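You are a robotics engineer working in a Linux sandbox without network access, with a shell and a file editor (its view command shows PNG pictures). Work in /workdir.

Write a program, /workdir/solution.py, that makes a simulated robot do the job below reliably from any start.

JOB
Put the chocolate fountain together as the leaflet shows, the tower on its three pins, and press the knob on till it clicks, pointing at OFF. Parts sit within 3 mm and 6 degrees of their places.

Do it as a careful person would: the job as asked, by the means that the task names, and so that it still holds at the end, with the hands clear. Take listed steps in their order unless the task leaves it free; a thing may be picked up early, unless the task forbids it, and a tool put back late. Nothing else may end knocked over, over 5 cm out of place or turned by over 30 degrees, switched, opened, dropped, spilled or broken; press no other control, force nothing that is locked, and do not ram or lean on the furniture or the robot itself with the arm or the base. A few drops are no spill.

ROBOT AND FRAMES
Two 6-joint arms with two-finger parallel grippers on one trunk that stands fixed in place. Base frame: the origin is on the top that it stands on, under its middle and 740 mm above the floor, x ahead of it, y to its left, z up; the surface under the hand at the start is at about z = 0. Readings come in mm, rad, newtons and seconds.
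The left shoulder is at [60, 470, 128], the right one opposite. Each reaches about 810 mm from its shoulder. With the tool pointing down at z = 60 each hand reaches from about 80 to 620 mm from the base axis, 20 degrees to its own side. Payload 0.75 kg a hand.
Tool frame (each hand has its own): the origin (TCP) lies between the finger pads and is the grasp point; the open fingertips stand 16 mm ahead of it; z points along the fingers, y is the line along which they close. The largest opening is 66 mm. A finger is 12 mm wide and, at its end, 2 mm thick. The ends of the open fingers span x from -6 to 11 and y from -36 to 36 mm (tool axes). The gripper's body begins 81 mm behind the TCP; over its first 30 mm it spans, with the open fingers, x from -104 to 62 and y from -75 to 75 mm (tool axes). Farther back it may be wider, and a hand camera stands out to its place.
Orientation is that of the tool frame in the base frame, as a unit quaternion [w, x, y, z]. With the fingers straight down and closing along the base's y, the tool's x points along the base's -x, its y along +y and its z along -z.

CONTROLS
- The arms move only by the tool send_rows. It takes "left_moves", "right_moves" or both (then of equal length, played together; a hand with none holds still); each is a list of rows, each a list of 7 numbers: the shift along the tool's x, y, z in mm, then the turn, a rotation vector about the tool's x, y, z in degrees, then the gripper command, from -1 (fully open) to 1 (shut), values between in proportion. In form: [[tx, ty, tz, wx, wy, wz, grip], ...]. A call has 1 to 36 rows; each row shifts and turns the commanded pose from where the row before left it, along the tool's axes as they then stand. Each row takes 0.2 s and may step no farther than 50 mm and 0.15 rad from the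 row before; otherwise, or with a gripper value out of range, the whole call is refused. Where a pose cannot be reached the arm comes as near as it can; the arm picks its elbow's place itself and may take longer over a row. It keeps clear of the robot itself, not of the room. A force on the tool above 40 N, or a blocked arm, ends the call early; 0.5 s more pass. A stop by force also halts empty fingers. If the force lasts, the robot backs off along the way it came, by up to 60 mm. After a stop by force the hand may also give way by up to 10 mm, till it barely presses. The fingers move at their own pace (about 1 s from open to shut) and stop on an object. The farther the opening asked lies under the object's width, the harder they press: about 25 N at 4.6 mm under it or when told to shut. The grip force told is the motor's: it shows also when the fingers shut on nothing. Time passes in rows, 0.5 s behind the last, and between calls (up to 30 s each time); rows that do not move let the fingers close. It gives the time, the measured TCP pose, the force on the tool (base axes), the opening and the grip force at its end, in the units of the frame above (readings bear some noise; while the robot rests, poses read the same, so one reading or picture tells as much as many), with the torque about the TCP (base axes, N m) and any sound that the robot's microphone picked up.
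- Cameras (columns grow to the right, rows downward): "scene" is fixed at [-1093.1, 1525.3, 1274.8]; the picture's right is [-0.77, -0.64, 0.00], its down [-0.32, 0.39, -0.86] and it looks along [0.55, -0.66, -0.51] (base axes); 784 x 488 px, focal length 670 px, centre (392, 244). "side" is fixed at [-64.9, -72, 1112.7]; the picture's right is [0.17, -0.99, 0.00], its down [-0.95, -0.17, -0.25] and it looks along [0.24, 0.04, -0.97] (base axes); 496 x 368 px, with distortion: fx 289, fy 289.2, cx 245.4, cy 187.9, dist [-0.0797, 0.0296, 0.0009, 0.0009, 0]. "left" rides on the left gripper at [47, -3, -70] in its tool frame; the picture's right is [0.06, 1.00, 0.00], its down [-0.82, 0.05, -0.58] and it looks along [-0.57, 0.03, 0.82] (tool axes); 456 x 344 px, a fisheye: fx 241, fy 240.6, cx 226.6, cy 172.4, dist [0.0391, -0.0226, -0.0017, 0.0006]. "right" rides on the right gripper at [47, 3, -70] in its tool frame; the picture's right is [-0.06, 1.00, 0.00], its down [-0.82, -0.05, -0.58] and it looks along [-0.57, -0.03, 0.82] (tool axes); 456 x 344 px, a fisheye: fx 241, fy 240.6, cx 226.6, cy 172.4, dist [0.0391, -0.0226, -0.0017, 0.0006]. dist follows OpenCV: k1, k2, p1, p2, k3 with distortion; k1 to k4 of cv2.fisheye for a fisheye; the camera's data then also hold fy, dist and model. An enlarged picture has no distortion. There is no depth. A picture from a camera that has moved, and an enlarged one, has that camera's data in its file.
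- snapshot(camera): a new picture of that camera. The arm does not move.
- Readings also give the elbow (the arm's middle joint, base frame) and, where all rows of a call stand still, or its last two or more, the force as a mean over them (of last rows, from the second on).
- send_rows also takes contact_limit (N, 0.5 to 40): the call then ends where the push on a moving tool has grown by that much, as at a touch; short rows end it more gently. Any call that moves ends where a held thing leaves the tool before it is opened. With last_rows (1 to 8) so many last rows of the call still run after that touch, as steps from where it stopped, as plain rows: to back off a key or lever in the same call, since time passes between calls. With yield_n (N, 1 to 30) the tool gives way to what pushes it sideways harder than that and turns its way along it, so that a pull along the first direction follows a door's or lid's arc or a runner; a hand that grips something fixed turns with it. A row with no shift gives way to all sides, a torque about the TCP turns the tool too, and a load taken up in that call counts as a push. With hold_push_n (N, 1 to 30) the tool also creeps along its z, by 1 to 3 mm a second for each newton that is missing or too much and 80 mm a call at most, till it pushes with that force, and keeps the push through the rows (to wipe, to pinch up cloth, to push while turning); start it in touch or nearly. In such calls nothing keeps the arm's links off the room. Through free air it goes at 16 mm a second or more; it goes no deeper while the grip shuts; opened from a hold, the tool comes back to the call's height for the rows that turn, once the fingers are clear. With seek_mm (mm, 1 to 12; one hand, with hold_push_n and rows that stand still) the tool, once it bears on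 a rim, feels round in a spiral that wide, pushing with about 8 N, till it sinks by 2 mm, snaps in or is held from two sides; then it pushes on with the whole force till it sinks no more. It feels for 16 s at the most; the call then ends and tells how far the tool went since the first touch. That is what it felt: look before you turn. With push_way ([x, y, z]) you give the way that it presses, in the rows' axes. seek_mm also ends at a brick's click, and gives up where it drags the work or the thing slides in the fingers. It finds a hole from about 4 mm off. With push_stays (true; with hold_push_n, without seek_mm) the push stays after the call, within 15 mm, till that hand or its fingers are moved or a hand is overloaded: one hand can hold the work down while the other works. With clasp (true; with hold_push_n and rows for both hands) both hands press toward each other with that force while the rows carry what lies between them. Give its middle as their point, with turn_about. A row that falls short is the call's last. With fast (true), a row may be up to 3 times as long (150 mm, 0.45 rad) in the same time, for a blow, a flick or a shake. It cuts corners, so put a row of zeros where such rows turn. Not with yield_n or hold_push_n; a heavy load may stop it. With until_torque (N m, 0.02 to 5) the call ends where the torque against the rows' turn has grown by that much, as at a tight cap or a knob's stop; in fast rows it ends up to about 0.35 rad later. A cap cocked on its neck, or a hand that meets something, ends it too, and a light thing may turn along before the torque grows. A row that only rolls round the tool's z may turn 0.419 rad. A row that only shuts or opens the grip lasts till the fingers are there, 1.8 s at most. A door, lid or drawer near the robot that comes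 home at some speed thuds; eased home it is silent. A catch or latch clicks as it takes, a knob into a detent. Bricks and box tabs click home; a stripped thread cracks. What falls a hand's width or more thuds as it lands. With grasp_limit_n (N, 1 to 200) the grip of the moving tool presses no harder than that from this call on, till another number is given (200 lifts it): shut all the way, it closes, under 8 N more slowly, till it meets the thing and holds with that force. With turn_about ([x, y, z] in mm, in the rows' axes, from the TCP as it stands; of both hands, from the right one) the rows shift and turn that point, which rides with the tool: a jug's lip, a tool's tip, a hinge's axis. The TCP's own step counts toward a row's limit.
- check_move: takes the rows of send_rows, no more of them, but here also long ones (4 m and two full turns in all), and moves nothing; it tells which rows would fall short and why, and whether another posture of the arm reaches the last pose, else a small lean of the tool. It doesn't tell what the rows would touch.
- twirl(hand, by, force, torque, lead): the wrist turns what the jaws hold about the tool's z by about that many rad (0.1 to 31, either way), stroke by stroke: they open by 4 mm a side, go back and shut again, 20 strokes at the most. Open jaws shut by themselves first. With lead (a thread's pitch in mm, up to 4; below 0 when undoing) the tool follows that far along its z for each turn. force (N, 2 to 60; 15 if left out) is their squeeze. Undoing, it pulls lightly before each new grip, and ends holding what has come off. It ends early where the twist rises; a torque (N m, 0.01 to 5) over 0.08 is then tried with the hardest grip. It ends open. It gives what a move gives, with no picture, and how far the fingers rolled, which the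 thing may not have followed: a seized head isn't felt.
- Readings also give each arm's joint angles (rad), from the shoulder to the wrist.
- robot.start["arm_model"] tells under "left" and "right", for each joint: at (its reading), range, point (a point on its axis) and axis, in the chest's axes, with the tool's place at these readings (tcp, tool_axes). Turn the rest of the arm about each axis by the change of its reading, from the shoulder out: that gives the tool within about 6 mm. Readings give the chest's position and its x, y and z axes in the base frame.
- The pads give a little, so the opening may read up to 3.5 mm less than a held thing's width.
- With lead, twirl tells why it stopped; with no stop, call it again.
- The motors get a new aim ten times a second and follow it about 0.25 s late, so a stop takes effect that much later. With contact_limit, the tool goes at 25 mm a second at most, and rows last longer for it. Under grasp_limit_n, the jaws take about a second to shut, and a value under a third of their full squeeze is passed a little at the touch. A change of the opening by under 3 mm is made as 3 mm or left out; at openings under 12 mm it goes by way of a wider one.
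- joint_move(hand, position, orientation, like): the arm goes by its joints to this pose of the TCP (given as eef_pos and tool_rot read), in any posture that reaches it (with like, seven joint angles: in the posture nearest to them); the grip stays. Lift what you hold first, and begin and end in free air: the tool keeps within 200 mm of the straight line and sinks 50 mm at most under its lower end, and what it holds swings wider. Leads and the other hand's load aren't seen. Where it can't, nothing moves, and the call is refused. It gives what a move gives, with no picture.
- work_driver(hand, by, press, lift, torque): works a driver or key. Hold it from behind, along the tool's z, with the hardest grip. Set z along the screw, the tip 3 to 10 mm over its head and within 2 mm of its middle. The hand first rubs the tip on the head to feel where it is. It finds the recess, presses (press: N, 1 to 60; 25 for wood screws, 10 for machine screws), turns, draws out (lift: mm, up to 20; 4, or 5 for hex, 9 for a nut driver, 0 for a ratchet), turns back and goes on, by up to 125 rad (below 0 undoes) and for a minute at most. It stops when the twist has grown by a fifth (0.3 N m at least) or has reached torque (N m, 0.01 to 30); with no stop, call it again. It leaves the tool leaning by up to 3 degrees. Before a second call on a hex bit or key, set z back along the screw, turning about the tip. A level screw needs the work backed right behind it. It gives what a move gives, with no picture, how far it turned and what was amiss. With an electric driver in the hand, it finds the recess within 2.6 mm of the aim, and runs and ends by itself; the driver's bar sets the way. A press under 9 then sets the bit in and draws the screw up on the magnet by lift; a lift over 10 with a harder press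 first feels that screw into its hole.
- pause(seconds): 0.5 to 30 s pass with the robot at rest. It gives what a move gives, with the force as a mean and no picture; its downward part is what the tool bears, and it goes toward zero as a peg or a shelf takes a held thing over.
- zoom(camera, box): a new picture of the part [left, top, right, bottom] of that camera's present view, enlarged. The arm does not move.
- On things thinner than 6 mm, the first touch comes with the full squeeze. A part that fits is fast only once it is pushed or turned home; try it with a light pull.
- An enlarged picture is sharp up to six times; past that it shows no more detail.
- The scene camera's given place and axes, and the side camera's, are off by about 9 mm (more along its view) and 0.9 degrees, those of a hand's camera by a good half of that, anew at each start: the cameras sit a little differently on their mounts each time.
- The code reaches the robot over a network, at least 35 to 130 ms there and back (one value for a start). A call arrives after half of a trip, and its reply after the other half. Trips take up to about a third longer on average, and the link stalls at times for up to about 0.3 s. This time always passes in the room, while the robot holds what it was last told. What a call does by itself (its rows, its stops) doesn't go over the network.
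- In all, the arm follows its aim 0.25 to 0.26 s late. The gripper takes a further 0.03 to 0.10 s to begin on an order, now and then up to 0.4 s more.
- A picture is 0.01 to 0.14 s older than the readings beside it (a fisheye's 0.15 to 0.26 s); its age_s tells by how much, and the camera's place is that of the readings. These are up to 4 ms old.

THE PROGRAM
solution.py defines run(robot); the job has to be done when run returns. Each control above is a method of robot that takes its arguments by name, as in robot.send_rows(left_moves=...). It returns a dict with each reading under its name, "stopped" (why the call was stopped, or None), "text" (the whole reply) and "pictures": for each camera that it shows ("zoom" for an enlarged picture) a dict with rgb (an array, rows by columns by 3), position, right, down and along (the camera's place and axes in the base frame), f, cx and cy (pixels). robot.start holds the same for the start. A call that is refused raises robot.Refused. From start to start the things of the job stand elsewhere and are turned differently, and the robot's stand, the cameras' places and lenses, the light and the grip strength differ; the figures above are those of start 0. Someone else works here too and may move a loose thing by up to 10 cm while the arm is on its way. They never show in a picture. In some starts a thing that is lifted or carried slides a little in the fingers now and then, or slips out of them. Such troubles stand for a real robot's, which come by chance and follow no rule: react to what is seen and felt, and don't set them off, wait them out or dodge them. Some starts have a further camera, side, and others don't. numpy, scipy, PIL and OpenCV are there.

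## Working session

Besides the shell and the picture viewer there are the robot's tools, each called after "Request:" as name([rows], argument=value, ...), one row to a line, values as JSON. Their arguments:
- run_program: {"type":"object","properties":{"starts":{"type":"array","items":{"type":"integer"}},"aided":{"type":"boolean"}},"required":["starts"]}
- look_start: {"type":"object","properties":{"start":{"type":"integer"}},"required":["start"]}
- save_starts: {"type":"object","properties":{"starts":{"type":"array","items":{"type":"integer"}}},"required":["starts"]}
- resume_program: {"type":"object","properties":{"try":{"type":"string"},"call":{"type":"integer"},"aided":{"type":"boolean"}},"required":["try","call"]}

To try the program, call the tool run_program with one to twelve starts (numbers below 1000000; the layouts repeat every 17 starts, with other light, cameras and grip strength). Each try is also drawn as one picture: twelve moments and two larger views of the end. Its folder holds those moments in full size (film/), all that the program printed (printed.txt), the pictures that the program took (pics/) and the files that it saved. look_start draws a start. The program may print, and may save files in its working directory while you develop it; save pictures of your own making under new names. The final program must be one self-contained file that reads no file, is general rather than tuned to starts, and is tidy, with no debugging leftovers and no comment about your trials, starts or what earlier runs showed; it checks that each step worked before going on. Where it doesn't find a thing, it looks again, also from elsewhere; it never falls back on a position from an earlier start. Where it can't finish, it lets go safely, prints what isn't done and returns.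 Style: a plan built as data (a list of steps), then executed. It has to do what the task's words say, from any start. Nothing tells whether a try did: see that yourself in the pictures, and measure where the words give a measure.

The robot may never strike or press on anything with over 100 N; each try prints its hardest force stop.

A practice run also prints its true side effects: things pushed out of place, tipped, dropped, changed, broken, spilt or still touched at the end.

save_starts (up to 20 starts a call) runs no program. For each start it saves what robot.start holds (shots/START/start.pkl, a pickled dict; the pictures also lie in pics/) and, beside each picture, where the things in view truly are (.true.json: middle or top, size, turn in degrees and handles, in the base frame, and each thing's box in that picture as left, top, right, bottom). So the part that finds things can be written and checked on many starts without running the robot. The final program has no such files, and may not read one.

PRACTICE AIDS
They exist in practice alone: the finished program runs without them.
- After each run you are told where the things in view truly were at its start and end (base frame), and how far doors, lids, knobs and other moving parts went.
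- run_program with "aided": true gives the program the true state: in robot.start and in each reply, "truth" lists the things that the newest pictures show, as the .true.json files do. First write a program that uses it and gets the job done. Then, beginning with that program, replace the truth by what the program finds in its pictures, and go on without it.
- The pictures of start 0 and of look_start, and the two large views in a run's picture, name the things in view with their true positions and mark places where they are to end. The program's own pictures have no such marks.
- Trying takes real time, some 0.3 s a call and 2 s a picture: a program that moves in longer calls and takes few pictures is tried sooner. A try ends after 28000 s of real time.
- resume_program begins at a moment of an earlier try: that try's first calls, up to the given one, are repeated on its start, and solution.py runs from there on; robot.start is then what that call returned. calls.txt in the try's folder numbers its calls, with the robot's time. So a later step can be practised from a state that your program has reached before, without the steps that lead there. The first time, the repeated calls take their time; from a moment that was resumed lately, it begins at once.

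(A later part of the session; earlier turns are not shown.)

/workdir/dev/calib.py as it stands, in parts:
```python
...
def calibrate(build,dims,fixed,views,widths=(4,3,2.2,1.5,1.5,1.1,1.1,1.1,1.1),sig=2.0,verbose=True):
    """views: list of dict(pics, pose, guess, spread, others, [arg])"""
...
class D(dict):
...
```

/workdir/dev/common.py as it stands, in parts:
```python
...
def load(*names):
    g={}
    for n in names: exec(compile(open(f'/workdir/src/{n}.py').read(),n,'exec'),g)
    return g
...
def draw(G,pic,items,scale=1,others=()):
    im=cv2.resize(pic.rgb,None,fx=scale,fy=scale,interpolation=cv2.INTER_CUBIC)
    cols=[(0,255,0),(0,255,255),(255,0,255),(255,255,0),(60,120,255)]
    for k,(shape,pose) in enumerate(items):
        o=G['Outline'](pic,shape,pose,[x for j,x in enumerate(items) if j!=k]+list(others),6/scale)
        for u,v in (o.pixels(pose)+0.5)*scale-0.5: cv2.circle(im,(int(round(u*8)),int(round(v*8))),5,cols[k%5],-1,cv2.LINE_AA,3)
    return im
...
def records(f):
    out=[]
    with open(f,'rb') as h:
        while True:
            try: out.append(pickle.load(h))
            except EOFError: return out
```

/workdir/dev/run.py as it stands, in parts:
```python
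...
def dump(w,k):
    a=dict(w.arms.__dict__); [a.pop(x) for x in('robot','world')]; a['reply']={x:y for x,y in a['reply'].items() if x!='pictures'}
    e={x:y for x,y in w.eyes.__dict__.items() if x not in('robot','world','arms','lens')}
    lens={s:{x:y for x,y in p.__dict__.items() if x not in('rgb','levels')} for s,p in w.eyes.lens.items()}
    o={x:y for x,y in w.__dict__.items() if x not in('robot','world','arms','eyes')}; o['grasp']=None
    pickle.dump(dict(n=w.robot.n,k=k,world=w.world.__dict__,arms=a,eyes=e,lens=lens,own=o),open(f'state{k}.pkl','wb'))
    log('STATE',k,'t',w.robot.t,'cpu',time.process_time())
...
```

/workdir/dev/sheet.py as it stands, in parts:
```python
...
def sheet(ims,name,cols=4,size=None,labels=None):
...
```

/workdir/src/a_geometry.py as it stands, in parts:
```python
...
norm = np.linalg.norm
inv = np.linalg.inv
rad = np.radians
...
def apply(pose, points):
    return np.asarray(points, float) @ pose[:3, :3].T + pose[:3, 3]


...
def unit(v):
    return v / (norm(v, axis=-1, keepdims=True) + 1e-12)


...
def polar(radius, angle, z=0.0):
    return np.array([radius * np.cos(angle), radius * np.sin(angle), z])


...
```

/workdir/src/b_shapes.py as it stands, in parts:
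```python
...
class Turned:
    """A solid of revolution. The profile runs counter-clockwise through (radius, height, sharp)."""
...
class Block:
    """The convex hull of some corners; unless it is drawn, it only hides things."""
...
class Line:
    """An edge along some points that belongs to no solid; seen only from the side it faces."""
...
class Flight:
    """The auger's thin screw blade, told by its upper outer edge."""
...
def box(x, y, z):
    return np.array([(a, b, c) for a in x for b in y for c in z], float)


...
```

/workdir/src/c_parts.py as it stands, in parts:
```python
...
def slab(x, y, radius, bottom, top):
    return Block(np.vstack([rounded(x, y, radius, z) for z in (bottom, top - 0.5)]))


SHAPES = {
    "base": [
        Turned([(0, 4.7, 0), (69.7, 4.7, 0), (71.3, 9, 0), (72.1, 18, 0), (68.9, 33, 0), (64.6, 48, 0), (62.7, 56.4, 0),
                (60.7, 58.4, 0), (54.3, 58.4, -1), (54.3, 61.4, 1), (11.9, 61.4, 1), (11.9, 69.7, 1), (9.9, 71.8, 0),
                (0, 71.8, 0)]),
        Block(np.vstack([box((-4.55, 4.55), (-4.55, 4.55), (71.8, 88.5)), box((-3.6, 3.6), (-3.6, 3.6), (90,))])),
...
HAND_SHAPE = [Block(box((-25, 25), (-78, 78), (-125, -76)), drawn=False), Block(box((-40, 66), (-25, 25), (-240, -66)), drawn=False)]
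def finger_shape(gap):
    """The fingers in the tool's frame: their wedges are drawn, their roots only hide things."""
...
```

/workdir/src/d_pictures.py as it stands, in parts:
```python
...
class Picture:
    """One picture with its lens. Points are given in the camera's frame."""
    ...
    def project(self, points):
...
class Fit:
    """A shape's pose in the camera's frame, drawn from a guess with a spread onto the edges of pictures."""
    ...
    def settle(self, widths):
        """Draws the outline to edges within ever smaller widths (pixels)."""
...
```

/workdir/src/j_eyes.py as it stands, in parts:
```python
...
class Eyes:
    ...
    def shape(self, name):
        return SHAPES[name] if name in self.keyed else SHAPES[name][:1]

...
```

```bash
cd /workdir && sed -n '/^8[0-9] look/,/^10[0-9] STATE/p' runs/022_start204/log.txt | cut -c1-130; echo; sed -n '/STATE 7/,$p' runs/022_start206/log.txt | cut -c1-130;  echo; sed -n '/STATE 7/,$p' runs/022_start212/log.txt | grep -v "^[0-9]* \. " | cut -c1-130
```

```text
84 look True [-1.34  1.82 29.6   0.15  0.23 -1.02] 20.10
86 . measure auger left True 0.70 134 0.70 [ 0.21 -0.04 -0.73  0.14  0.06 -0.22] #47
86 measure base left False 0.51 10 0.30 [-0.53 -0.22  0.03 -0.01 -0.01 -0.  ] #48
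87 . measure base right True 0.71 90 0.40 [ 0.18 -0.   -0.14  0.17 -0.09  0.1 ] #49
87 . measure auger right True 0.68 239 0.50 [ 0.19  0.1  -0.13 -0.25  0.08 -0.98] #50
87 look True [ 0.39  1.12 20.55  0.28  0.01 -0.86] 20.10
93 . measure auger left True 0.71 134 0.70 [ 0.24  0.04 -0.62  0.14  0.01 -0.38] #51
93 measure base left False 0.44 9 0.10 [-0.22 -0.04  0.03 -0.   -0.01 -0.  ] #52
94 . measure base right True 0.70 89 0.40 [ 0.08  0.17 -0.11  0.16 -0.14  0.06] #53
94 . measure auger right True 0.70 238 0.70 [ 0.1  -0.28  0.11 -0.32 -0.03 -0.93] #54
94 look True [ 0.24 -0.39 16.86 -0.5  -0.18 -0.63] 20.10
95 REPLY send_rows {'the left tool went since the first touch': [0.1, -0.5, -1.2]}
96 SLID auger 0.47 0.70 2.20 [-4.96  6.14  0.67  2.97  2.42 -0.02]
96 . measure auger left True 0.70 135 0.20 [-4.96  6.14  0.67  2.97  2.42 -0.02] #55
96 measure base left False 0.77 6 0.30 [ 0.4   0.44 -0.07  0.    0.    0.  ] #56
97 . measure base right True 0.73 83 0.60 [ 0.37  0.35 -0.39 -0.08 -0.07 -0.06] #57
97 . measure auger right True 0.71 231 1.50 [ 0.24  0.61  1.09 -0.3  -0.12 -2.06] #58
97 look True [ 0.21 -0.17  1.08  0.55  0.43 -2.29] 20.10
99 . measure auger left True 0.74 135 1.10 [-0.28  0.44 -0.67  0.28  0.16 -0.73] #59
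99 measure base left False 0.00 0 0.00 [-0.02 -0.01  0.02 -0.   -0.   -0.  ] #60
100 . measure base right True 0.74 82 0.60 [ 0.31  0.25 -0.4  -0.08 -0.03 -0.09] #61
100 . measure auger right True 0.71 229 1.80 [-0.38  0.89 -0.22  0.08  0.32 -1.45] #62
100 look True [ 0.39 -0.52  1.1  -0.09 -0.03 -0.89] 20.10
104 . measure auger left True 0.74 109 0.40 [-0.52  0.23 -1.33 -0.26  0.48  0.03] #63
104 measure base left False 0.62 8 0.10 [ 0.28  0.37 -0.05  0.01 -0.    0.01] #64
105 . measure base right True 0.72 85 0.40 [ 0.23  0.16 -0.31 -0.08 -0.04 -0.08] #65
105 . measure auger right True 0.70 238 1.00 [ 0.2   0.26  0.52 -0.21  0.17 -1.78] #66
105 look True [ 0.17 -0.16  1.05 -0.5   0.36 -1.94] 43.10
105 RESULT auger [0.4  0.26 0.54] 2.64
105 STATE 2 t 225.80 cpu 26.79

309 STATE 7 t 623.80 cpu 56.67
311 . measure knob left True 0.51 166 1.60 [ 1.24  0.85  1.05 -0.27 -0.08 -0.  ] #217
311 turn knob [0.95 0.91 0.3  0.2  0.12 0.09 0.08 0.05 0.06 0.07 0.04 0.   0.04 0.04 0.03 0.04 0.04 0.03 0.05 0.05 0.04 0.03 0.   
311 . measure knob left True 0.52 193 1.80 [ 0.3   0.5   1.01 -0.09 -0.05  1.  ] #219
311 move knob left 4.71 base [-112.3    0.    30.3] [ 0.17  0.04 -0.98]
314 . measure knob left True 0.63 172 4.80 [ 0.4  -1.35  1.33 -0.47  0.03 -1.38] #220
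316 . measure knob left True 0.59 173 1.90 [ 0.88 -0.39  0.55 -0.1   0.23 -0.37] #221
318 . measure knob left True 0.52 169 0.20 [-0.08 -0.05 -0.25 -0.02  0.07 -0.18] #222
319 gap knob 27.30 28.60
321 SLID knob 0.57 0.61 1.61 [-0.85 -0.65 -3.31  1.55 -4.13 -1.8 ]
321 . measure knob left True 0.61 149 1.50 [-0.85 -0.65 -3.31  1.55 -4.13 -1.8 ] #223
324 SLID knob 0.69 0.75 0.44 [ 0.33  0.12  1.54 -0.5   3.06 -0.76]
324 . measure knob left True 0.75 67 0.40 [ 0.33  0.12  1.54 -0.5   3.06 -0.76] #224
324 . measure base left True 0.78 23 0.10 [ 0.26  0.13 -0.23  0.   -0.06 -0.04] #225
325 . measure base right True 0.89 138 2.80 [ 0.5   0.21  0.42 -0.53  0.05  0.13] #226
325 . measure knob right True 0.56 130 1.80 [-0.69  0.71  0.13  0.69  2.55 -0.4 ] #227
325 look True [-1.15  0.27 22.89  0.08  5.36 -1.08] 27.30
327 . measure knob left True 0.68 68 0.40 [ 0.32 -0.07  0.28 -0.16 -0.21 -0.57] #228
327 . measure base left True 0.73 34 0.70 [-0.06  0.62 -0.5   0.01 -0.08 -0.  ] #229
328 . measure base right True 0.80 170 0.80 [ 0.07 -0.63  0.17 -0.1  -0.16  0.04] #230
328 . measure knob right True 0.51 120 1.70 [-0.58  0.57 -0.59  0.29  0.6  -0.05] #231
328 look True [-1.05  0.08 13.1   0.35  0.61 -0.45] 27.30
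333 SLID knob 0.61 0.79 0.70 [-0.88  0.1   2.35 -2.54  7.97  0.15]
333 . measure knob left True 0.79 71 1.50 [-0.88  0.1   2.35 -2.54  7.97  0.15] #232
333 . measure base left True 0.70 33 0.80 [-0.27  0.2  -0.66  0.02 -0.11  0.03] #233
334 . measure base right True 0.78 193 0.30 [ 0.22 -0.09  0.05 -0.07 -0.12 -0.06] #234
334 . measure knob right True 0.56 105 2.10 [-0.37  0.68 -1.79  1.55 -0.62 -0.14] #235
334 look True [ 0.13 -0.55 10.8  -1.17  6.74 -0.26] 27.30
335 REPLY send_rows {'stopped': 'stopped in row 8 (left hand): it sank and bears again, or is held from two sides; the commanded p
336 SLID knob 0.74 0.79 1.04 [-0.82 -0.03  1.6  -1.14  2.68 -0.11]
336 . measure knob left True 0.79 65 0.30 [-0.82 -0.03  1.6  -1.14  2.68 -0.11] #236
336 . measure base left True 0.64 34 0.80 [-0.48  0.17 -0.48  0.02 -0.05 -0.  ] #237
337 . measure base right True 0.86 179 4.80 [ 0.06 -0.32 -0.25  0.66  0.01 -0.1 ] #238
337 . measure knob right True 0.67 97 1.10 [-0.12  0.24 -1.15  1.4   1.12 -0.29] #239
337 look True [-0.76 -0.24  4.32 -1.92 10.15 -0.5 ] 27.30
339 . measure knob left True 0.77 62 0.60 [-0.16  0.2   0.43 -0.32  0.05  0.62] #240
339 . measure base left True 0.81 50 0.50 [ 0.09 -0.13 -0.53  0.02 -0.1  -0.13] #241
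340 . measure base right True 0.80 177 1.00 [-0.11  0.14  0.39 -0.16 -0.16 -0.02] #242
340 . measure knob right True 0.66 94 0.30 [-0.29  0.11 -0.39  0.18  0.18 -0.01] #243
340 look True [ 0.06 -0.45  3.86 -0.67  0.14  0.57] 27.30
343 REPLY send_rows {'heard': 'snap'}
344 SLID knob 0.77 0.85 0.93 [-0.52  0.04  1.79 -0.51  0.9  -1.14]
344 . measure knob left True 0.85 62 0.30 [-0.52  0.04  1.79 -0.51  0.9  -1.14] #244
344 . measure base left True 0.86 51 1.90 [ 0.32 -0.62 -0.33  0.04 -0.12  0.23] #245
345 . measure base right True 0.85 177 7.70 [ 0.2  -0.57 -0.58  0.55 -0.14  0.43] #246
345 . measure knob right True 0.73 94 2.50 [-0.86 -0.09 -1.66  0.22  3.59 -0.1 ] #247
345 look True [-0.11 -0.73  0.05 -1.89  3.26 -0.2 ] 26.90
349 . measure knob left True 0.86 54 1.50 [-1.03 -0.68  1.98 -0.3  -1.59 -0.14] #248
349 . measure base left True 0.80 58 0.50 [ 0.03 -0.07 -0.36  0.01 -0.08  0.18] #249
350 . measure base right True 0.88 177 4.60 [ 0.22 -0.35 -0.22  0.46  0.    0.37] #250
350 . measure knob right True 0.61 195 4.70 [ 1.44 -0.04 -1.08  0.19 -0.87 -4.37] #251
350 look True [ 0.25 -1.24  0.24 -1.95  1.44 -3.78] 40.90
350 RESULT knob [ 0.34 -0.75  0.05] 4.89
350 STATE 8 t 691.70 cpu 62.93

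310 STATE 7 t 645.20 cpu 53.24
313 turn knob [0.87 0.82 0.23 0.16 0.04 0.05 0.08 0.04 0.02 0.01 0.02 0.04 0.05 0.03 0.   0.02 0.01 0.01 0.02 0.03 0.02 0.03 0.   
313 move knob left 12.02 None [295. 300.   0.] [-0.38 -0.19 -0.91]
321 gap knob 27.70 28.60
326 look True [ 1.08 -1.63 43.15 -0.31 -0.39 -0.15] 27.70
328 look True [ 1.1   0.88 -0.47 -0.11 -0.28 -0.27] 27.70
331 look True [ 1.42  1.17 -0.32 -0.53  0.31 -0.4 ] 40.60
331 move knob left 3.91 base [-112.3    0.    30.3] [-0.26  0.01 -0.97]
341 gap knob 27.20 28.60
343 TROUBLE no clear way for the left arm
345 move knob left 2.54 base [-112.3    0.    30.3] [-0.25  0.04 -0.97]
345 TROUBLE no clear way for the left arm
347 move knob left 10.19 None [295. 300.   0.] [-0.24  0.04 -0.97]
348 look True [ 0.18  0.56 64.34  0.24  1.58 23.99] 27.20
350 look True [-0.58 -0.42  0.61 -0.12  0.27  0.02] 27.20
353 look True [-0.66 -0.38  0.88 -0.18  0.17  0.07] 40.30
353 move knob left 3.67 base [-112.3    0.    30.3] [-0.22  0.13 -0.97]
363 gap knob 27.20 28.60
365 SLID knob 0.51 0.65 1.00 [-0.59 -0.22  0.65  1.26  4.9  -1.25]
365 TROUBLE no clear way for the left arm
367 move knob left 10.31 None [330. 370.   0.] [-0.22  0.13 -0.97]
369 look True [ 0.61 -0.35 45.21 -0.    0.41 -0.11] 27.20
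371 look True [0.3  0.01 2.07 0.08 0.49 0.04] 27.20
373 look True [-1.    0.29  1.64  0.21  1.03  0.04] 27.20
377 look True [-1.88  0.67  1.91  0.11  0.77  0.11] 41.20
377 move knob left 3.52 base [-112.3    0.    30.3] [-0.23  0.09 -0.97]
385 gap knob 27.20 28.60
392 look True [-1.73  1.97 18.19  0.27  0.16 -0.18] 27.20
395 look True [ 0.52  0.11 15.21 -0.15 -0.14 -0.14] 27.20
402 measure knob right False 0.49 105 0.80 [-0.1   0.59 -0.09 -0.26  0.03  0.04] #259
402 look True [0.07 0.39 3.32 0.29 0.36 0.17] 27.20
404 SLID knob 0.72 0.79 0.70 [-0.54  0.22  0.75  1.07  4.6  -0.53]
405 look True [-0.02 -0.12  1.76  0.94  3.4  -0.08] 27.20
408 REPLY send_rows {'heard': 'snap'}
410 look True [-0.13  0.32  0.46  0.08  3.13 -0.36] 27.20
415 look True [-0.13 -0.48  0.71 -2.78  0.86 -1.36] 40.30
415 RESULT knob [0.03 0.14 0.37] 2.48
415 STATE 8 t 859.40 cpu 74.01
```

```bash
cd /workdir && cat dev/calib.py; ls -la runs/022_start204/fits.pkl; df -h /workdir | tail -1; du -sh runs
```

```text
from common import *
from scipy.spatial import cKDTree
G=load('a_geometry','b_shapes','c_parts','d_pictures'); globals().update(G)
def raw(shape,eye,step): return np.vstack([s.edges(eye,step)[0] for s in shape])
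def calibrate(build,dims,fixed,views,widths=(4,3,2.2,1.5,1.5,1.1,1.1,1.1,1.1),sig=2.0,verbose=True):
    """views: list of dict(pics, pose, guess, spread, others, [arg])"""
    keys=[k for k in dims if k not in fixed]; K=len(keys); d0=dict(dims)
    B=lambda d,v: build(d,v['arg']) if 'arg' in v else build(d)
    for width in widths:
        H=np.eye(K)/sig**2; g=np.array([d0[k]-dims[k] for k in keys])/sig**2; ms=[]
        for v in views:
            shape=B(dims,v); pert=[B({**dims,k:dims[k]+1e-4},v) for k in keys]
            f=Fit(v['pics'],shape,v['guess'],v['spread'],v.get('others',()),v['pose']).settle([width]); v['pose']=f.pose; ms.append(f.match)
            Js=[];rs=[];ws=[]
            for o in f.outlines():
                eye=inv(f.pose)[:3,3]; step=np.clip(5*norm(eye)/o.picture.f[0],0.8,8)
                n=o.normals(f.pose); px=o.pixels(f.pose)
                J=np.einsum('nik,ni->nk',o.rates(f.pose),n)
                r0=raw(shape,eye,step); idx=cKDTree(r0).query(o.points)[1]; Jd=[]
                for s in pert:
                    r1=raw(s,eye,step)
                    P=r1[idx] if len(r1)==len(r0) and np.abs(r1-r0).max()<0.01 else r1[cKDTree(r1).query(o.points)[1]]
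                    j=((o.picture.project(apply(f.pose,P))-px)*n).sum(1)/1e-4; j[norm(P-o.points,axis=1)>0.01]=0; Jd.append(j)
                off,w=o.find_edges(f.pose,0,int(3*width)+2)
                near=w*np.exp(-0.5*(off/width)**2); tot=near.sum(1)
                Js.append(np.hstack([J,np.array(Jd).T])); rs.append((near*off).sum(1)/(tot+1e-9)); ws.append(tot/(tot+.25)/(2*width)**2)
            if not Js: continue
            J=np.vstack(Js); r=np.concatenate(rs); w=np.concatenate(ws)
            A=J.T@(J*w[:,None]); b=J.T@(w*r); A[:6,:6]+=f.prior; b[:6]-=f.prior@six_of(inv(f.guess)@f.pose)
            S=np.linalg.solve(A[:6,:6],np.column_stack([A[:6,6:],b[:6]]))
            H+=A[6:,6:]-A[6:,:6]@S[:,:-1]; g+=b[6:]-A[6:,:6]@S[:,-1]
        d=np.linalg.solve(H,g)
        for k,x in zip(keys,d): dims[k]+=x
    sd=np.sqrt(np.diag(inv(H)))
    if verbose: print('  match',np.array(ms)); print('  '+', '.join(f'{k}={dims[k]:.2f}({s:.2f})' for k,s in zip(keys,sd)))
    return dims
class D(dict):
    __getattr__=dict.__getitem__
def tier_b(d):
    d=D(d); s=[(d.R+(d.rc-d.R)*t, d.zn*t+d.b*4*t*(1-t)*(1+d.b2*(t-.5)),0) for t in (.2,.4,.6,.8)]
    return [Turned([(d.R-4,0,0),(d.R,0,1),*s,(d.rc,d.zn,1),(d.rc,d.H,1),(d.ri,d.H,1),(d.ri,d.zi,1)])]
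def basin_b(d):
    d=D(d)
    return [Turned([(d.rh,0,1),(d.r0,0,1),(d.R,d.H,1),(d.Ri,d.H,1),(d.rf,d.zf,1),(d.rh,d.zf,1)])]+[Turned([(0,d.zf,0),(d.p1,d.zf,1),(d.p1,d.z1,1),(d.p2,d.z1,0),(d.p2,d.z2,0),(d.p3,d.z3,0),(0,d.z3,0)],polar(d.rp,rad(a))) for a in (0,120,240)]
def tower_b(d):
    d=D(d)
    return [Turned([(d.ri,0,1),(d.R,0,1),(d.R,d.z0,1),(d.r1,d.z0,0),(d.r1,d.z1,1),(d.r2,d.z1,0),(d.r2,d.z2,1),(d.r3,d.z2,0),(d.r3,d.z3,1),(d.r4,d.z3,0),(d.r4,d.H,1),(d.ri,d.H,1)])]+[Line(circle(d.rh,polar(d.rp,rad(a),d.z0))) for a in (0,120,240)]
def crown_b(d):
    d=D(d); return [Turned([(16.5,0,0),(d.r0,0,1),(d.r0,d.z0,0),(d.R,d.H,1),(d.Ri,d.H,1),(d.ri,d.zi,1),(d.ri,12,0),(16.5,12,0)])]
def knob_b(d):
    d=D(d); return [Turned([(0,0,0),(d.r0,0,1),(d.r1,d.H,1),(0,d.H,0)]),Line([(d.x0,d.w,d.H),(d.x1,d.w,d.H),(d.x1,-d.w,d.H),(d.x0,-d.w,d.H),(d.x0,d.w,d.H)])]
def base_b(d):
    d=D(d)
    return [Turned([(0,0,0),(d.a0,0,0),(d.a1,6,0),(d.a2,15,0),(d.a3,30,0),(d.a4,45,0),(d.a5,d.z5,0),(d.a6,d.z6,0),(d.rp,d.z6,0),(d.rp,d.zp,1),(d.rh,d.zp,1),(d.rh,d.zh,1),(d.rh2,d.zh2,0),(0,d.zh2,0)]),
      Block(np.vstack([box((-d.s,d.s),(-d.s,d.s),(d.zh2,d.zs)),box((-d.s2,d.s2),(-d.s2,d.s2),(d.H,))])),
      Block(np.vstack([rounded((d.x0+k,-40),(-d.w+k,d.w-k),d.rr-k,z) for z,k in ((0,0),(d.zq-1.5,0),(d.zq,1.5))])),
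      Turned([(0,d.zq,0),(d.k1,d.zq,0),(d.k1,d.kz,1),(d.k2,d.kz2,0),(0,d.kz2,0)],(d.kx,0,0))]
def auger_b(d):
    d=D(d)
    a=np.linspace(0,1,170); z=d.h0+a*(d.h1-d.h0); ph=d.ph+(z-d.h1)/d.pitch*2*np.pi
    hel=np.column_stack([d.R*np.cos(ph),d.R*np.sin(ph),z])
    return [Turned([(0,0,0),(d.r0,0,1),(d.r0,d.z0,1),(d.rs,d.z0,-1),(d.rs,d.h1,0),(d.rs,d.z1,0),(d.r2,d.H,0),(0,d.H,0)])]+([Line(hel,(0,0,0))] if d.R>0 else [])
def stand_b(d):
    d=D(d); return [Block(np.vstack([rounded((-d.w+k,d.w-k),(-d.w+k,d.w-k),d.rr-k,z) for z,k in ((0,0),(d.H-1,0),(d.H,1))]))]
M=dict(
 large=(tier_b,dict(R=62,H=38,rc=25.5,ri=22,zn=28,zi=26,b=2,b2=0),'R H'),
 middle=(tier_b,dict(R=50,H=34,rc=22.5,ri=19,zn=24,zi=22,b=2,b2=0),'R H'),
 small=(tier_b,dict(R=39,H=30,rc=20,ri=16.5,zn=20,zi=18,b=2,b2=0),'R H'),
 basin=(basin_b,dict(R=86,H=34,Ri=81.5,r0=57,rf=53,zf=3,rh=13,rp=31.5,p1=5,z1=13,p2=3,z2=22,p3=1,z3=26),'R H'),
 tower=(tower_b,dict(R=40,H=166,z0=4,r1=23.5,r2=21,r3=18,r4=15.3,z1=60,z2=98,z3=132,ri=12.5,rp=31.5,rh=3.5),'R H'),
 crown=(crown_b,dict(R=29,H=28,Ri=27,r0=19,z0=16,ri=12,zi=15),'R H'),
 knob=(knob_b,dict(H=17,r0=14.2,r1=14,x0=-13,x1=-2,w=1),'H'),
 base=(base_b,dict(a0=70,a1=72,a2=72,a3=70,a4=66,a5=63,z5=55,a6=60,z6=58.5,rp=56,zp=60,rh=12,zh=69,rh2=10,zh2=72,s=4.5,s2=3.5,zs=88,H=90,x0=-146,w=36,rr=8,zq=26,k1=3,k2=2,kz=36,kz2=38,kx=-110),'H x0'),
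 stand=(stand_b,dict(w=35,rr=8,H=12),'w'),
 auger=(auger_b,dict(r0=10,z0=22,rs=4.5,z1=156,r2=2.5,H=160,R=0,h0=24,h1=145,pitch=18,ph=0),'H R h0 h1 pitch ph'),
)
YAW=dict(basin=rad(-90+0),tower=rad(-90))
def views_of(n):
    T=truth(2)[n]@frame(axes=rot_z(YAW.get(n,0)))
    tags=dict(basin=('basin','pins'),tower=('tower','flange'),base=('drum','drive','panel','shaft'),auger=('auger','augertop','augerfoot'),stand=('augerfoot',)).get(n,(n,))
    V={}
    for r in (5,6):
        for p in data(r)['pics']:
            if p['tag'].split()[0] in tags: V.setdefault(tuple(p['position']),[]).append(p)
    out=[dict(pics=[Picture(p) for p in ps],guess=inv(campose(ps[0]))@T,spread=np.diag([12,12,8,.04,.04,.04])**2) for ps in V.values()]
    i=['basin','auger','tower','large','middle','small','crown','knob',None,'base','stand'].index(n)
    p=json.load(open(f'/workdir/runs/002_start2/pics/{i+1:03d}_zoom.json')); p['rgb']=cv2.imread(f'/workdir/runs/002_start2/pics/{i+1:03d}_zoom.png')[:,:,::-1]
    out.append(dict(pics=[Picture(p)],guess=inv(campose(p))@T,spread=np.diag([15,15,10,.015,.015,.03])**2))
    return out
if __name__=='__main__':
    ims=[]
    for n in sys.argv[1:]:
        build,dims,fixed=M[n]; V=views_of(n); print(n)
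        for v in V: v['pose']=fit_shape(v['pics'],build(dims),v['guess'],v['spread']).pose
        calibrate(build,dims,fixed.split(),V)
        for v in V: v['pose']=fit_shape(v['pics'],build(dims),v['guess'],v['spread']).pose
        calibrate(build,dims,fixed.split(),V)
        for v in V:
            print('   err',six_of(inv(v['guess'])@v['pose'])*[1,1,1,57,57,57])
            for p in v['pics']: ims.append(draw(G,p,[(build(dims),v['pose'])])[:456,(p.size[0]-456)//2:][:,:456])
    pickle.dump(ims,open('/tmp/ims.pkl','wb'))
    sheet(ims,'a',cols=5,size=(330,330))
-rw-r--r-- 1 agent agent 17549975 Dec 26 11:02 runs/022_start204/fits.pkl
/dev/vda        252G  2.4G   79G   3% /
889M	runs
```

```bash
cd /workdir/dev && cat > calib2.py <<'E'
from calib import *
def tier2(d):
    d=D(d); s=[(d.R+(d.rc-d.R)*t, d.zn*t+d.b*4*t*(1-t)*(1+d.b2*(t-.5)),0) for t in (.25,.5,.75)]
    return [Turned([(d.R-4,0,-1),(d.R,d.z0,1),*s,(d.rc,d.zn,1),(d.rc,d.H,1),(d.ri,d.H,1),(d.ri,d.zi,1)])]
def basin2(d):
    d=D(d)
    return [Turned([(d.rh,0,0),(d.r0,0,1),(d.R,d.Ho,1),(d.Ri,d.H,1),(d.rf,d.zf,1),(d.rh,d.zf,1)])]+[Turned([(0,d.zf,0),(d.p1,d.zf,1),(d.p1,d.z1,1),(d.p2,d.z1,0),(d.p2,d.z2,0),(d.p3,d.z3,0),(0,d.z3,0)],polar(d.rp,rad(a))) for a in (0,120,240)]
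def auger2(d):
    d=D(d); return [Turned([(0,0,0),(d.r0,0,1),(d.r0,d.z0,1),(d.rs,d.z0,0),(d.rs,d.z1,0),(d.r2,d.H,0),(0,d.H,0)]),Flight(d.R,d.pitch,6,d.top,rad(-90))]
def base2(d):
    d=D(d); return [
        Turned([(0, d.z0, 0), (d.a0, d.z0, 0), (d.a1, 9, 0), (d.a2, 18, 0), (d.a3, 33, 0), (d.a4, 48, 0), (62.7, d.z5, 0),
                (60.7, d.z6, 0), (d.rp, d.z6, -1), (d.rp, d.zp, 1), (d.rh, d.zp, 1), (d.rh, d.zh, 1), (9.9, d.zh2, 0),(0, d.zh2, 0)]),
        Block(np.vstack([box((-d.s,d.s), (-d.s,d.s), (d.zh2, d.zs)), box((-3.6, 3.6), (-3.6, 3.6), (d.H,))])),
        slab((d.x0, -40), (-d.w, d.w), d.rr, d.zb, d.zq),
        Turned([(0, d.zq, 0), (d.k1, d.zq, 0), (d.k1, d.kz, 1), (1.95, d.kz+1, 0), (0, d.kz+1, 0)], (d.kx,0,0))]
M2={'large tier':(tier2,dict(R=62,H=38,rc=25.5,ri=21.8,zn=26.3,zi=24.3,b=1.5,b2=0,z0=0),'R H'),
 'middle tier':(tier2,dict(R=50,H=34,rc=22.5,ri=18.8,zn=22.3,zi=20.3,b=1.5,b2=0,z0=0),'R H'),
 'small tier':(tier2,dict(R=39,H=30,rc=19.5,ri=15.8,zn=18.3,zi=16.3,b=1.5,b2=0,z0=0),'R H'),
 'basin':(basin2,dict(R=86,H=34,Ho=34,Ri=81,r0=53.4,rf=53.3,zf=4.3,rh=13,rp=30.8,p1=5.2,z1=12,p2=2.9,z2=22.9,p3=1.1,z3=26),'R H'),
 'tower':(tower_b,dict(R=40,H=166,z0=4,r1=24.45,r2=21.45,r3=18.45,r4=15.35,z1=62.4,z2=100.3,z3=134.3,ri=12.4,rp=30.8,rh=3.6),'R H'),
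 'crown':(crown_b,dict(R=29,H=28,Ri=27.1,r0=19.5,z0=14,ri=11.9,zi=15.2),'R H'),
 'knob':(knob_b,dict(H=17,r0=14.5,r1=14.1,x0=-12.8,x1=-1.6,w=1.25),'H'),
 'auger':(auger2,dict(r0=10.9,z0=21.5,rs=4.45,z1=156,r2=2,H=160,R=11,pitch=20.77,top=147.3),'H'),
 'base':(base2,dict(z0=4.7,a0=69.7,a1=71.3,a2=72.1,a3=68.9,a4=64.6,z5=56.4,z6=58.4,rp=54.3,zp=61.4,rh=11.9,zh=69.7,zh2=71.8,s=4.55,zs=88.5,H=90,x0=-145.8,w=37.6,rr=11.5,zb=5,zq=29.2,k1=2.95,kz=40.6,kx=-112.3),'H a2')}
def views(name,runs,most=45):
    V=[]
    for f in sorted(sum([glob.glob(f'/workdir/runs/{r}*/fits.pkl') for r in runs],[])):
        for r in records(f):
            if r['name']==name and r['kind']=='measure' and r['match']>0.45 and (r['bend'] is None or norm(r['pose'][:3,3])<150): V.append(r)
    rng=np.random.default_rng(0); V=[V[k] for k in sorted(rng.permutation(len(V))[:most])]; out=[]
    for r in V:
        p=Picture.__new__(Picture); p.rgb=np.ascontiguousarray(cv2.imdecode(r['jpg'],1)[:,:,::-1]); p.size=np.array(p.rgb.shape[1::-1]); p.f,p.centre,p.bend,p.levels=r['f'],r['centre'],r['bend'],{}
        oth=[(SHAPES[k] if isinstance(k,str) else finger_shape(k[0])+(HAND_SHAPE if k[1]>6 else []),P) for k,P in r['others']]
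        out.append(dict(pics=[p],pose=r['pose'],guess=r['guess'],spread=4*inv(r['prior']),others=oth))
    return out
if __name__=='__main__':
    for n in sys.argv[2:]:
        build,dims,fixed=M2[n]; V=views(n,sys.argv[1].split(',')); print(n,len(V)); d0=dict(dims)
        m0=np.mean([Fit(v['pics'],build(dims),v['guess'],v['spread'],v['others'],v['pose']).settle([1.1]).match for v in V])
        calibrate(build,dims,fixed.split(),V,widths=(3,2.2,1.5,1.5,1.1,1.1,1.1),verbose=False)
        m1=np.mean([Fit(v['pics'],build(dims),v['guess'],v['spread'],v['others'],v['pose']).settle([1.1]).match for v in V])
        print('  match %.3f -> %.3f '%(m0,m1),', '.join(f'{k}={d0[k]}>{dims[k]:.2f}' for k in dims if abs(dims[k]-d0[k])>0.08),flush=True)
        pickle.dump(dims,open(f'/tmp/dims_{n}.pkl','wb'))
E
(python calib2.py 022 knob auger basin crown tower > /tmp/a.txt 2>&1 & python calib2.py 022 "large tier" "middle tier" "small tier" base > /tmp/b.txt 2>&1; wait); cat /tmp/a.txt /tmp/b.txt
```

```text
knob 45
  match 0.641 -> 0.652  x0=-12.8>-14.02, x1=-1.6>-2.31
auger 23
  match 0.725 -> 0.758  z0=21.5>21.26, z1=156>155.54, r2=2>1.29, pitch=20.77>20.57
basin 45
  match 0.730 -> 0.736  Ho=34>33.69, Ri=81>80.80, r0=53.4>54.28, zf=4.3>3.99, rp=30.8>30.62, z1=12>12.21, p2=2.9>2.73, p3=1.1>0.47, z3=26>25.69
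crown 44
  match 0.632 -> 0.634  r0=19.5>19.40, z0=14>13.86
tower 45
  match 0.812 -> 0.816  r1=24.45>24.20, r2=21.45>21.26, r3=18.45>18.27, z1=62.4>62.28, z2=100.3>100.14, rp=30.8>31.14
large tier 45
  match 0.706 -> 0.740  zn=26.3>26.51, zi=24.3>24.49, b=1.5>3.45, b2=0>0.89, z0=0>0.83
middle tier 45
  match 0.716 -> 0.758  zn=22.3>22.50, zi=20.3>20.50, b=1.5>2.74, b2=0>-0.19, z0=0>0.73
small tier 39
  match 0.739 -> 0.789  zn=18.3>18.50, zi=16.3>16.55, b=1.5>2.44, b2=0>-0.13, z0=0>0.74
base 45
  match 0.763 -> 0.809  z0=4.7>5.97, a0=69.7>70.38, a1=71.3>70.67, a3=68.9>68.29, a4=64.6>63.99, z5=56.4>54.33, z6=58.4>57.90, zp=61.4>60.69, zh2=71.8>72.12, s=4.55>4.46, zs=88.5>88.77, x0=-145.8>-145.95, w=37.6>37.87, rr=11.5>11.84, zb=5>5.24, zq=29.2>28.17, k1=2.95>2.85, kz=40.6>40.68
```

```bash
cd /workdir/dev && cat > t20.py <<'E'
from calib2 import *
def knob2(d):
    d=D(d); return [Turned([(0,0,0),(d.r0,d.z0,1),(d.r1,d.z1,0),(d.r2,d.H,1),(0,d.H,0)]),Line([(d.x0,d.w,d.zp),(d.x1,d.w,d.zp),(d.x1,-d.w,d.zp),(d.x0,-d.w,d.zp),(d.x0,d.w,d.zp)])]
V=views('knob',['022'],70); dims=dict(H=17,r0=14.5,r1=14.5,z1=15.8,r2=13.8,x0=-13.5,x1=-2,w=1.3,zp=17.1,z0=0)
for k in range(2):
    calibrate(knob2,dims,['H','z0'],V,widths=(3,2.2,1.5,1.5,1.1,1.1,1.1),verbose=False)
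    print(np.mean([Fit(v['pics'],knob2(dims),v['guess'],v['spread'],v['others'],v['pose']).settle([1.1]).match for v in V]),{k:round(float(x),2) for k,x in dims.items()})
ims=[]
for v in V[::6]:
    p=v['pics'][0]; im=draw(G,p,[(knob2(dims),v['pose'])],3,v['others']); u,w=(p.project(apply(v['pose'],(0,0,8)))[0]*3).astype(int); h=int(3*24*p.f[0]/norm(v['pose'][:3,3]))
    ims.append(cv2.resize(np.pad(im,((h,h),(h,h),(0,0)))[w:w+2*h,u:u+2*h],(380,380)))
sheet(ims,'a',4)
E
python t20.py
```

```text
0.7014137256490446 {'H': 17.0, 'r0': 14.56, 'r1': 14.83, 'z1': 12.16, 'r2': 14.19, 'x0': -13.92, 'x1': -2.12, 'w': 1.25, 'zp': 17.51, 'z0': 0.0}
0.6991013606665092 {'H': 17.0, 'r0': 14.48, 'r1': 14.9, 'z1': 10.42, 'r2': 14.22, 'x0': -13.93, 'x1': -2.13, 'w': 1.25, 'zp': 17.55, 'z0': 0.0}
```

View /workdir/v/a.png

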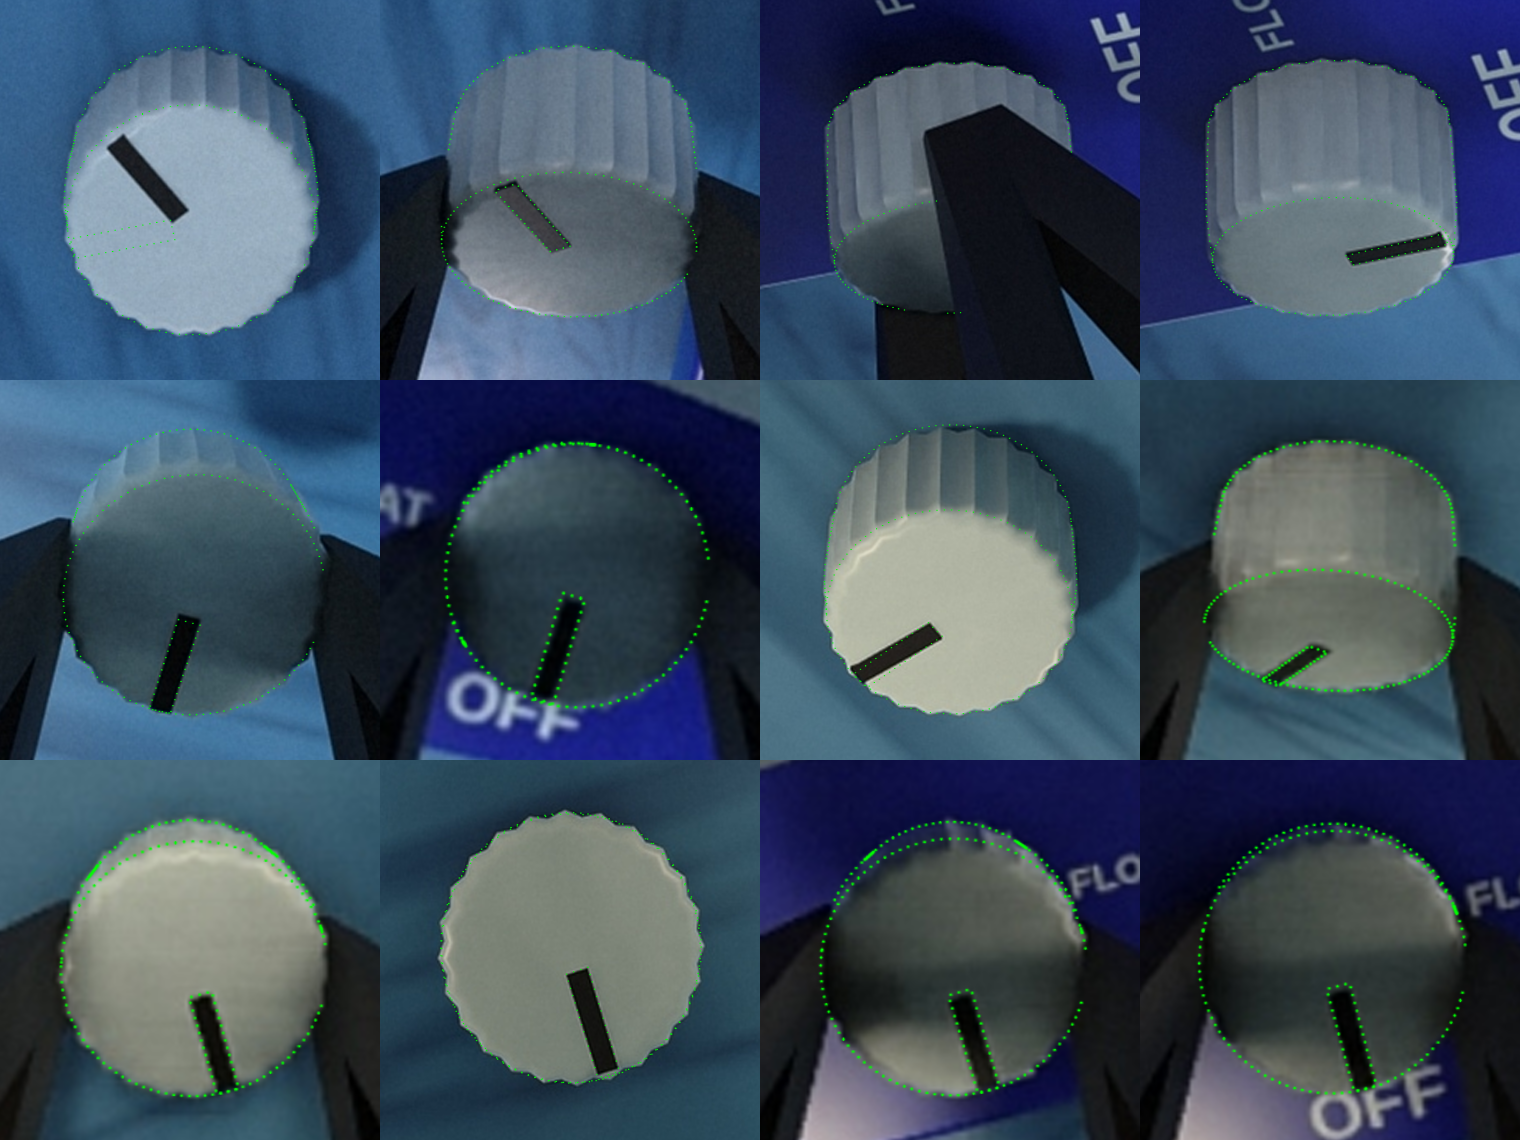

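```bash
cd /workdir && for p in basin auger tower "large tier" "middle tier" "small tier" crown knob; do for d in runs/022*; do grep -B1 "RESULT $p" $d/log.txt | head -1 | sed 's/^[0-9]* look//' | tr '\n' '|'; done; echo " $p"; done; cd dev; cat > t21.py <<'E'
from calib2 import *
for n in sys.argv[1:]:
    build,_,fixed=M2[n]; dims=pickle.load(open(f'/tmp/dims_{n}.pkl','rb')); V=views(n,['022'],70)
    if n=='base': fixed='zh2 a2'; dims['zh2']=72
    for k in range(2): calibrate(build,dims,fixed.split(),V,widths=(3,2.2,1.5,1.5,1.1,1.1,1.1),verbose=False)
    print(n,np.mean([Fit(v['pics'],build(dims),v['guess'],v['spread'],v['others'],v['pose']).settle([1.1]).match for v in V]).round(3),{k:round(float(x),2) for k,x in dims.items()})
E
(python t21.py base auger > /tmp/a.txt 2>&1 & python t21.py basin "large tier" > /tmp/b.txt 2>&1; wait); cat /tmp/a.txt /tmp/b.txt
```

```text
 True [ 0.1  -0.38  0.28 -0.01 -0.01 -0.07] 66.00| True [ 0.37 -0.63  0.38  0.03 -0.18  0.08] 66.10| True [-0.87 -0.16  0.18  0.18  0.1   0.04] 66.10| basin
 True [ 0.17 -0.16  1.05 -0.5   0.36 -1.94] 43.10| True [-0.09  0.04  1.44 -0.32  0.16 -1.77] 43.00| True [ 0.07  0.17  0.94 -0.06  0.41 -3.15] 43.10| auger
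 True [ 0.84 -0.08 -0.63  0.4   0.33  0.34] 52.70| True [-0.25  0.9  -0.38 -0.42  0.12 -0.05] 52.80| True [-0.28  0.03 -0.54 -0.41  0.25 -0.45] 58.80| tower
 True [-0.71 -0.93  0.34 -0.91  0.99  0.32] 65.70| True [ 0.36 -0.77  0.39 -0.03 -0.34 -0.07] 65.80| True [-0.1   0.98  0.59  0.39 -0.06 -0.18] 65.80| large tier
 True [ 0.22  0.64  0.29 -0.16 -0.62 -0.3 ] 65.10| True [ 0.03 -0.47  0.52 -0.   -0.93 -0.1 ] 64.80| True [ 0.99  0.01  0.55 -0.33 -0.7  -0.35] 65.20| middle tier
 True [-0.06 -0.35  0.33  0.12 -0.9  -0.11] 60.50| True [ 0.05  0.32  0.02  0.95 -0.6   0.09] 60.90| True [ 0.14 -0.1   0.2   0.91  0.06 -0.12] 60.80| small tier
334 . measure crown left True 0.58 437 0.80 [ 0.59 -0.14 -0.56 -0.12  0.23 -0.04] #224|309 . measure crown left True 0.59 438 0.50 [ 0.43 -0.44  0.33  0.05 -0.01  0.02] #216|310 . measure crown right True 0.56 432 6.10 [ 0.04  0.55  0.64  0.43  1.02 -0.03] #218| crown
 True [-0.75 -0.21  0.52 -1.74  2.4   1.58] 40.60| True [ 0.25 -1.24  0.24 -1.95  1.44 -3.78] 40.90| True [-0.13 -0.48  0.71 -2.78  0.86 -1.36] 40.30| knob
base 0.799 {'z0': 6.11, 'a0': 70.38, 'a1': 70.71, 'a2': 72.1, 'a3': 68.08, 'a4': 64.44, 'z5': 54.6, 'z6': 57.76, 'rp': 54.3, 'zp': 60.65, 'rh': 11.85, 'zh': 69.75, 'zh2': 72.0, 's': 4.47, 'zs': 88.65, 'H': 89.86, 'x0': -145.91, 'w': 37.83, 'rr': 11.72, 'zb': 5.26, 'zq': 28.16, 'k1': 2.88, 'kz': 40.68, 'kx': -112.09}
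auger 0.758 {'r0': 10.87, 'z0': 21.26, 'rs': 4.47, 'z1': 155.49, 'r2': 1.24, 'H': 160.0, 'R': 10.98, 'pitch': 20.57, 'top': 147.31}
basin 0.733 {'R': 86.0, 'H': 34.0, 'Ho': 33.67, 'Ri': 80.8, 'r0': 54.17, 'rf': 53.31, 'zf': 3.95, 'rh': 12.99, 'rp': 30.56, 'p1': 5.09, 'z1': 12.24, 'p2': 2.57, 'z2': 23.18, 'p3': 0.34, 'z3': 25.83}
large tier 0.8 {'R': 62.0, 'H': 38.0, 'rc': 25.5, 'ri': 21.75, 'zn': 26.48, 'zi': 24.43, 'b': 6.92, 'b2': -1.04, 'z0': 0.56}
```

```bash
cd /workdir/dev && cat > t22.py <<'E'
from calib2 import *
def tier3(d):
    d=D(d); s=[(d.R+(d.rc-d.R)*t, d.zn*z,0) for t,z in ((.1,d.a),(.3,d.b),(.55,d.c),(.8,d.d))]
    return [Turned([(d.R-4,0,-1),(d.R,d.z0,1),*s,(d.rc,d.zn,1),(d.rc,d.H,1),(d.ri,d.H,1),(d.ri,d.zn-2,1)])]
ims=[]
for n,R,H,rc in (('large tier',62,38,25.5),('middle tier',50,34,22.5),('small tier',39,30,19.5)):
    dims=dict(R=R,H=H,rc=rc,ri=rc-3.72,zn=H-11.5,z0=0.6,a=0.22,b=0.52,c=0.78,d=0.93)
    V=[v for v in views(n,['022'],200) if abs(unit(inv(v['pose'])[:3,3])[2])<0.72]
    for k in range(2): calibrate(tier3,dims,['R','H'],V,widths=(3,2.2,1.5,1.5,1.1,1.1),verbose=False,sig=0.3)
    print(n,len(V),np.mean([Fit(v['pics'],tier3(dims),v['guess'],v['spread'],v['others'],v['pose']).settle([1.1]).match for v in V]).round(3),{k:round(float(x),2) for k,x in dims.items()})
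    V.sort(key=lambda v:abs(unit(inv(v['pose'])[:3,3])[2]))
    for v in V[:5:4]: ims.append(draw(G,v['pics'][0],[(tier3(dims),v['pose'])],1,v['others'])[:,:,::-1][:,:,::-1])
sheet(ims,'a',3)
E
python t22.py
```

```text
large tier 46 0.822 {'R': 62.0, 'H': 38.0, 'rc': 25.48, 'ri': 21.72, 'zn': 26.5, 'z0': 0.67, 'a': 0.19, 'b': 0.57, 'c': 0.77, 'd': 0.89}
middle tier 48 0.831 {'R': 50.0, 'H': 34.0, 'rc': 22.47, 'ri': 18.77, 'zn': 22.51, 'z0': 0.67, 'a': 0.2, 'b': 0.6, 'c': 0.78, 'd': 0.9}
small tier 23 0.853 {'R': 39.0, 'H': 30.0, 'rc': 19.48, 'ri': 15.83, 'zn': 18.51, 'z0': 0.68, 'a': 0.22, 'b': 0.63, 'c': 0.8, 'd': 0.93}
```

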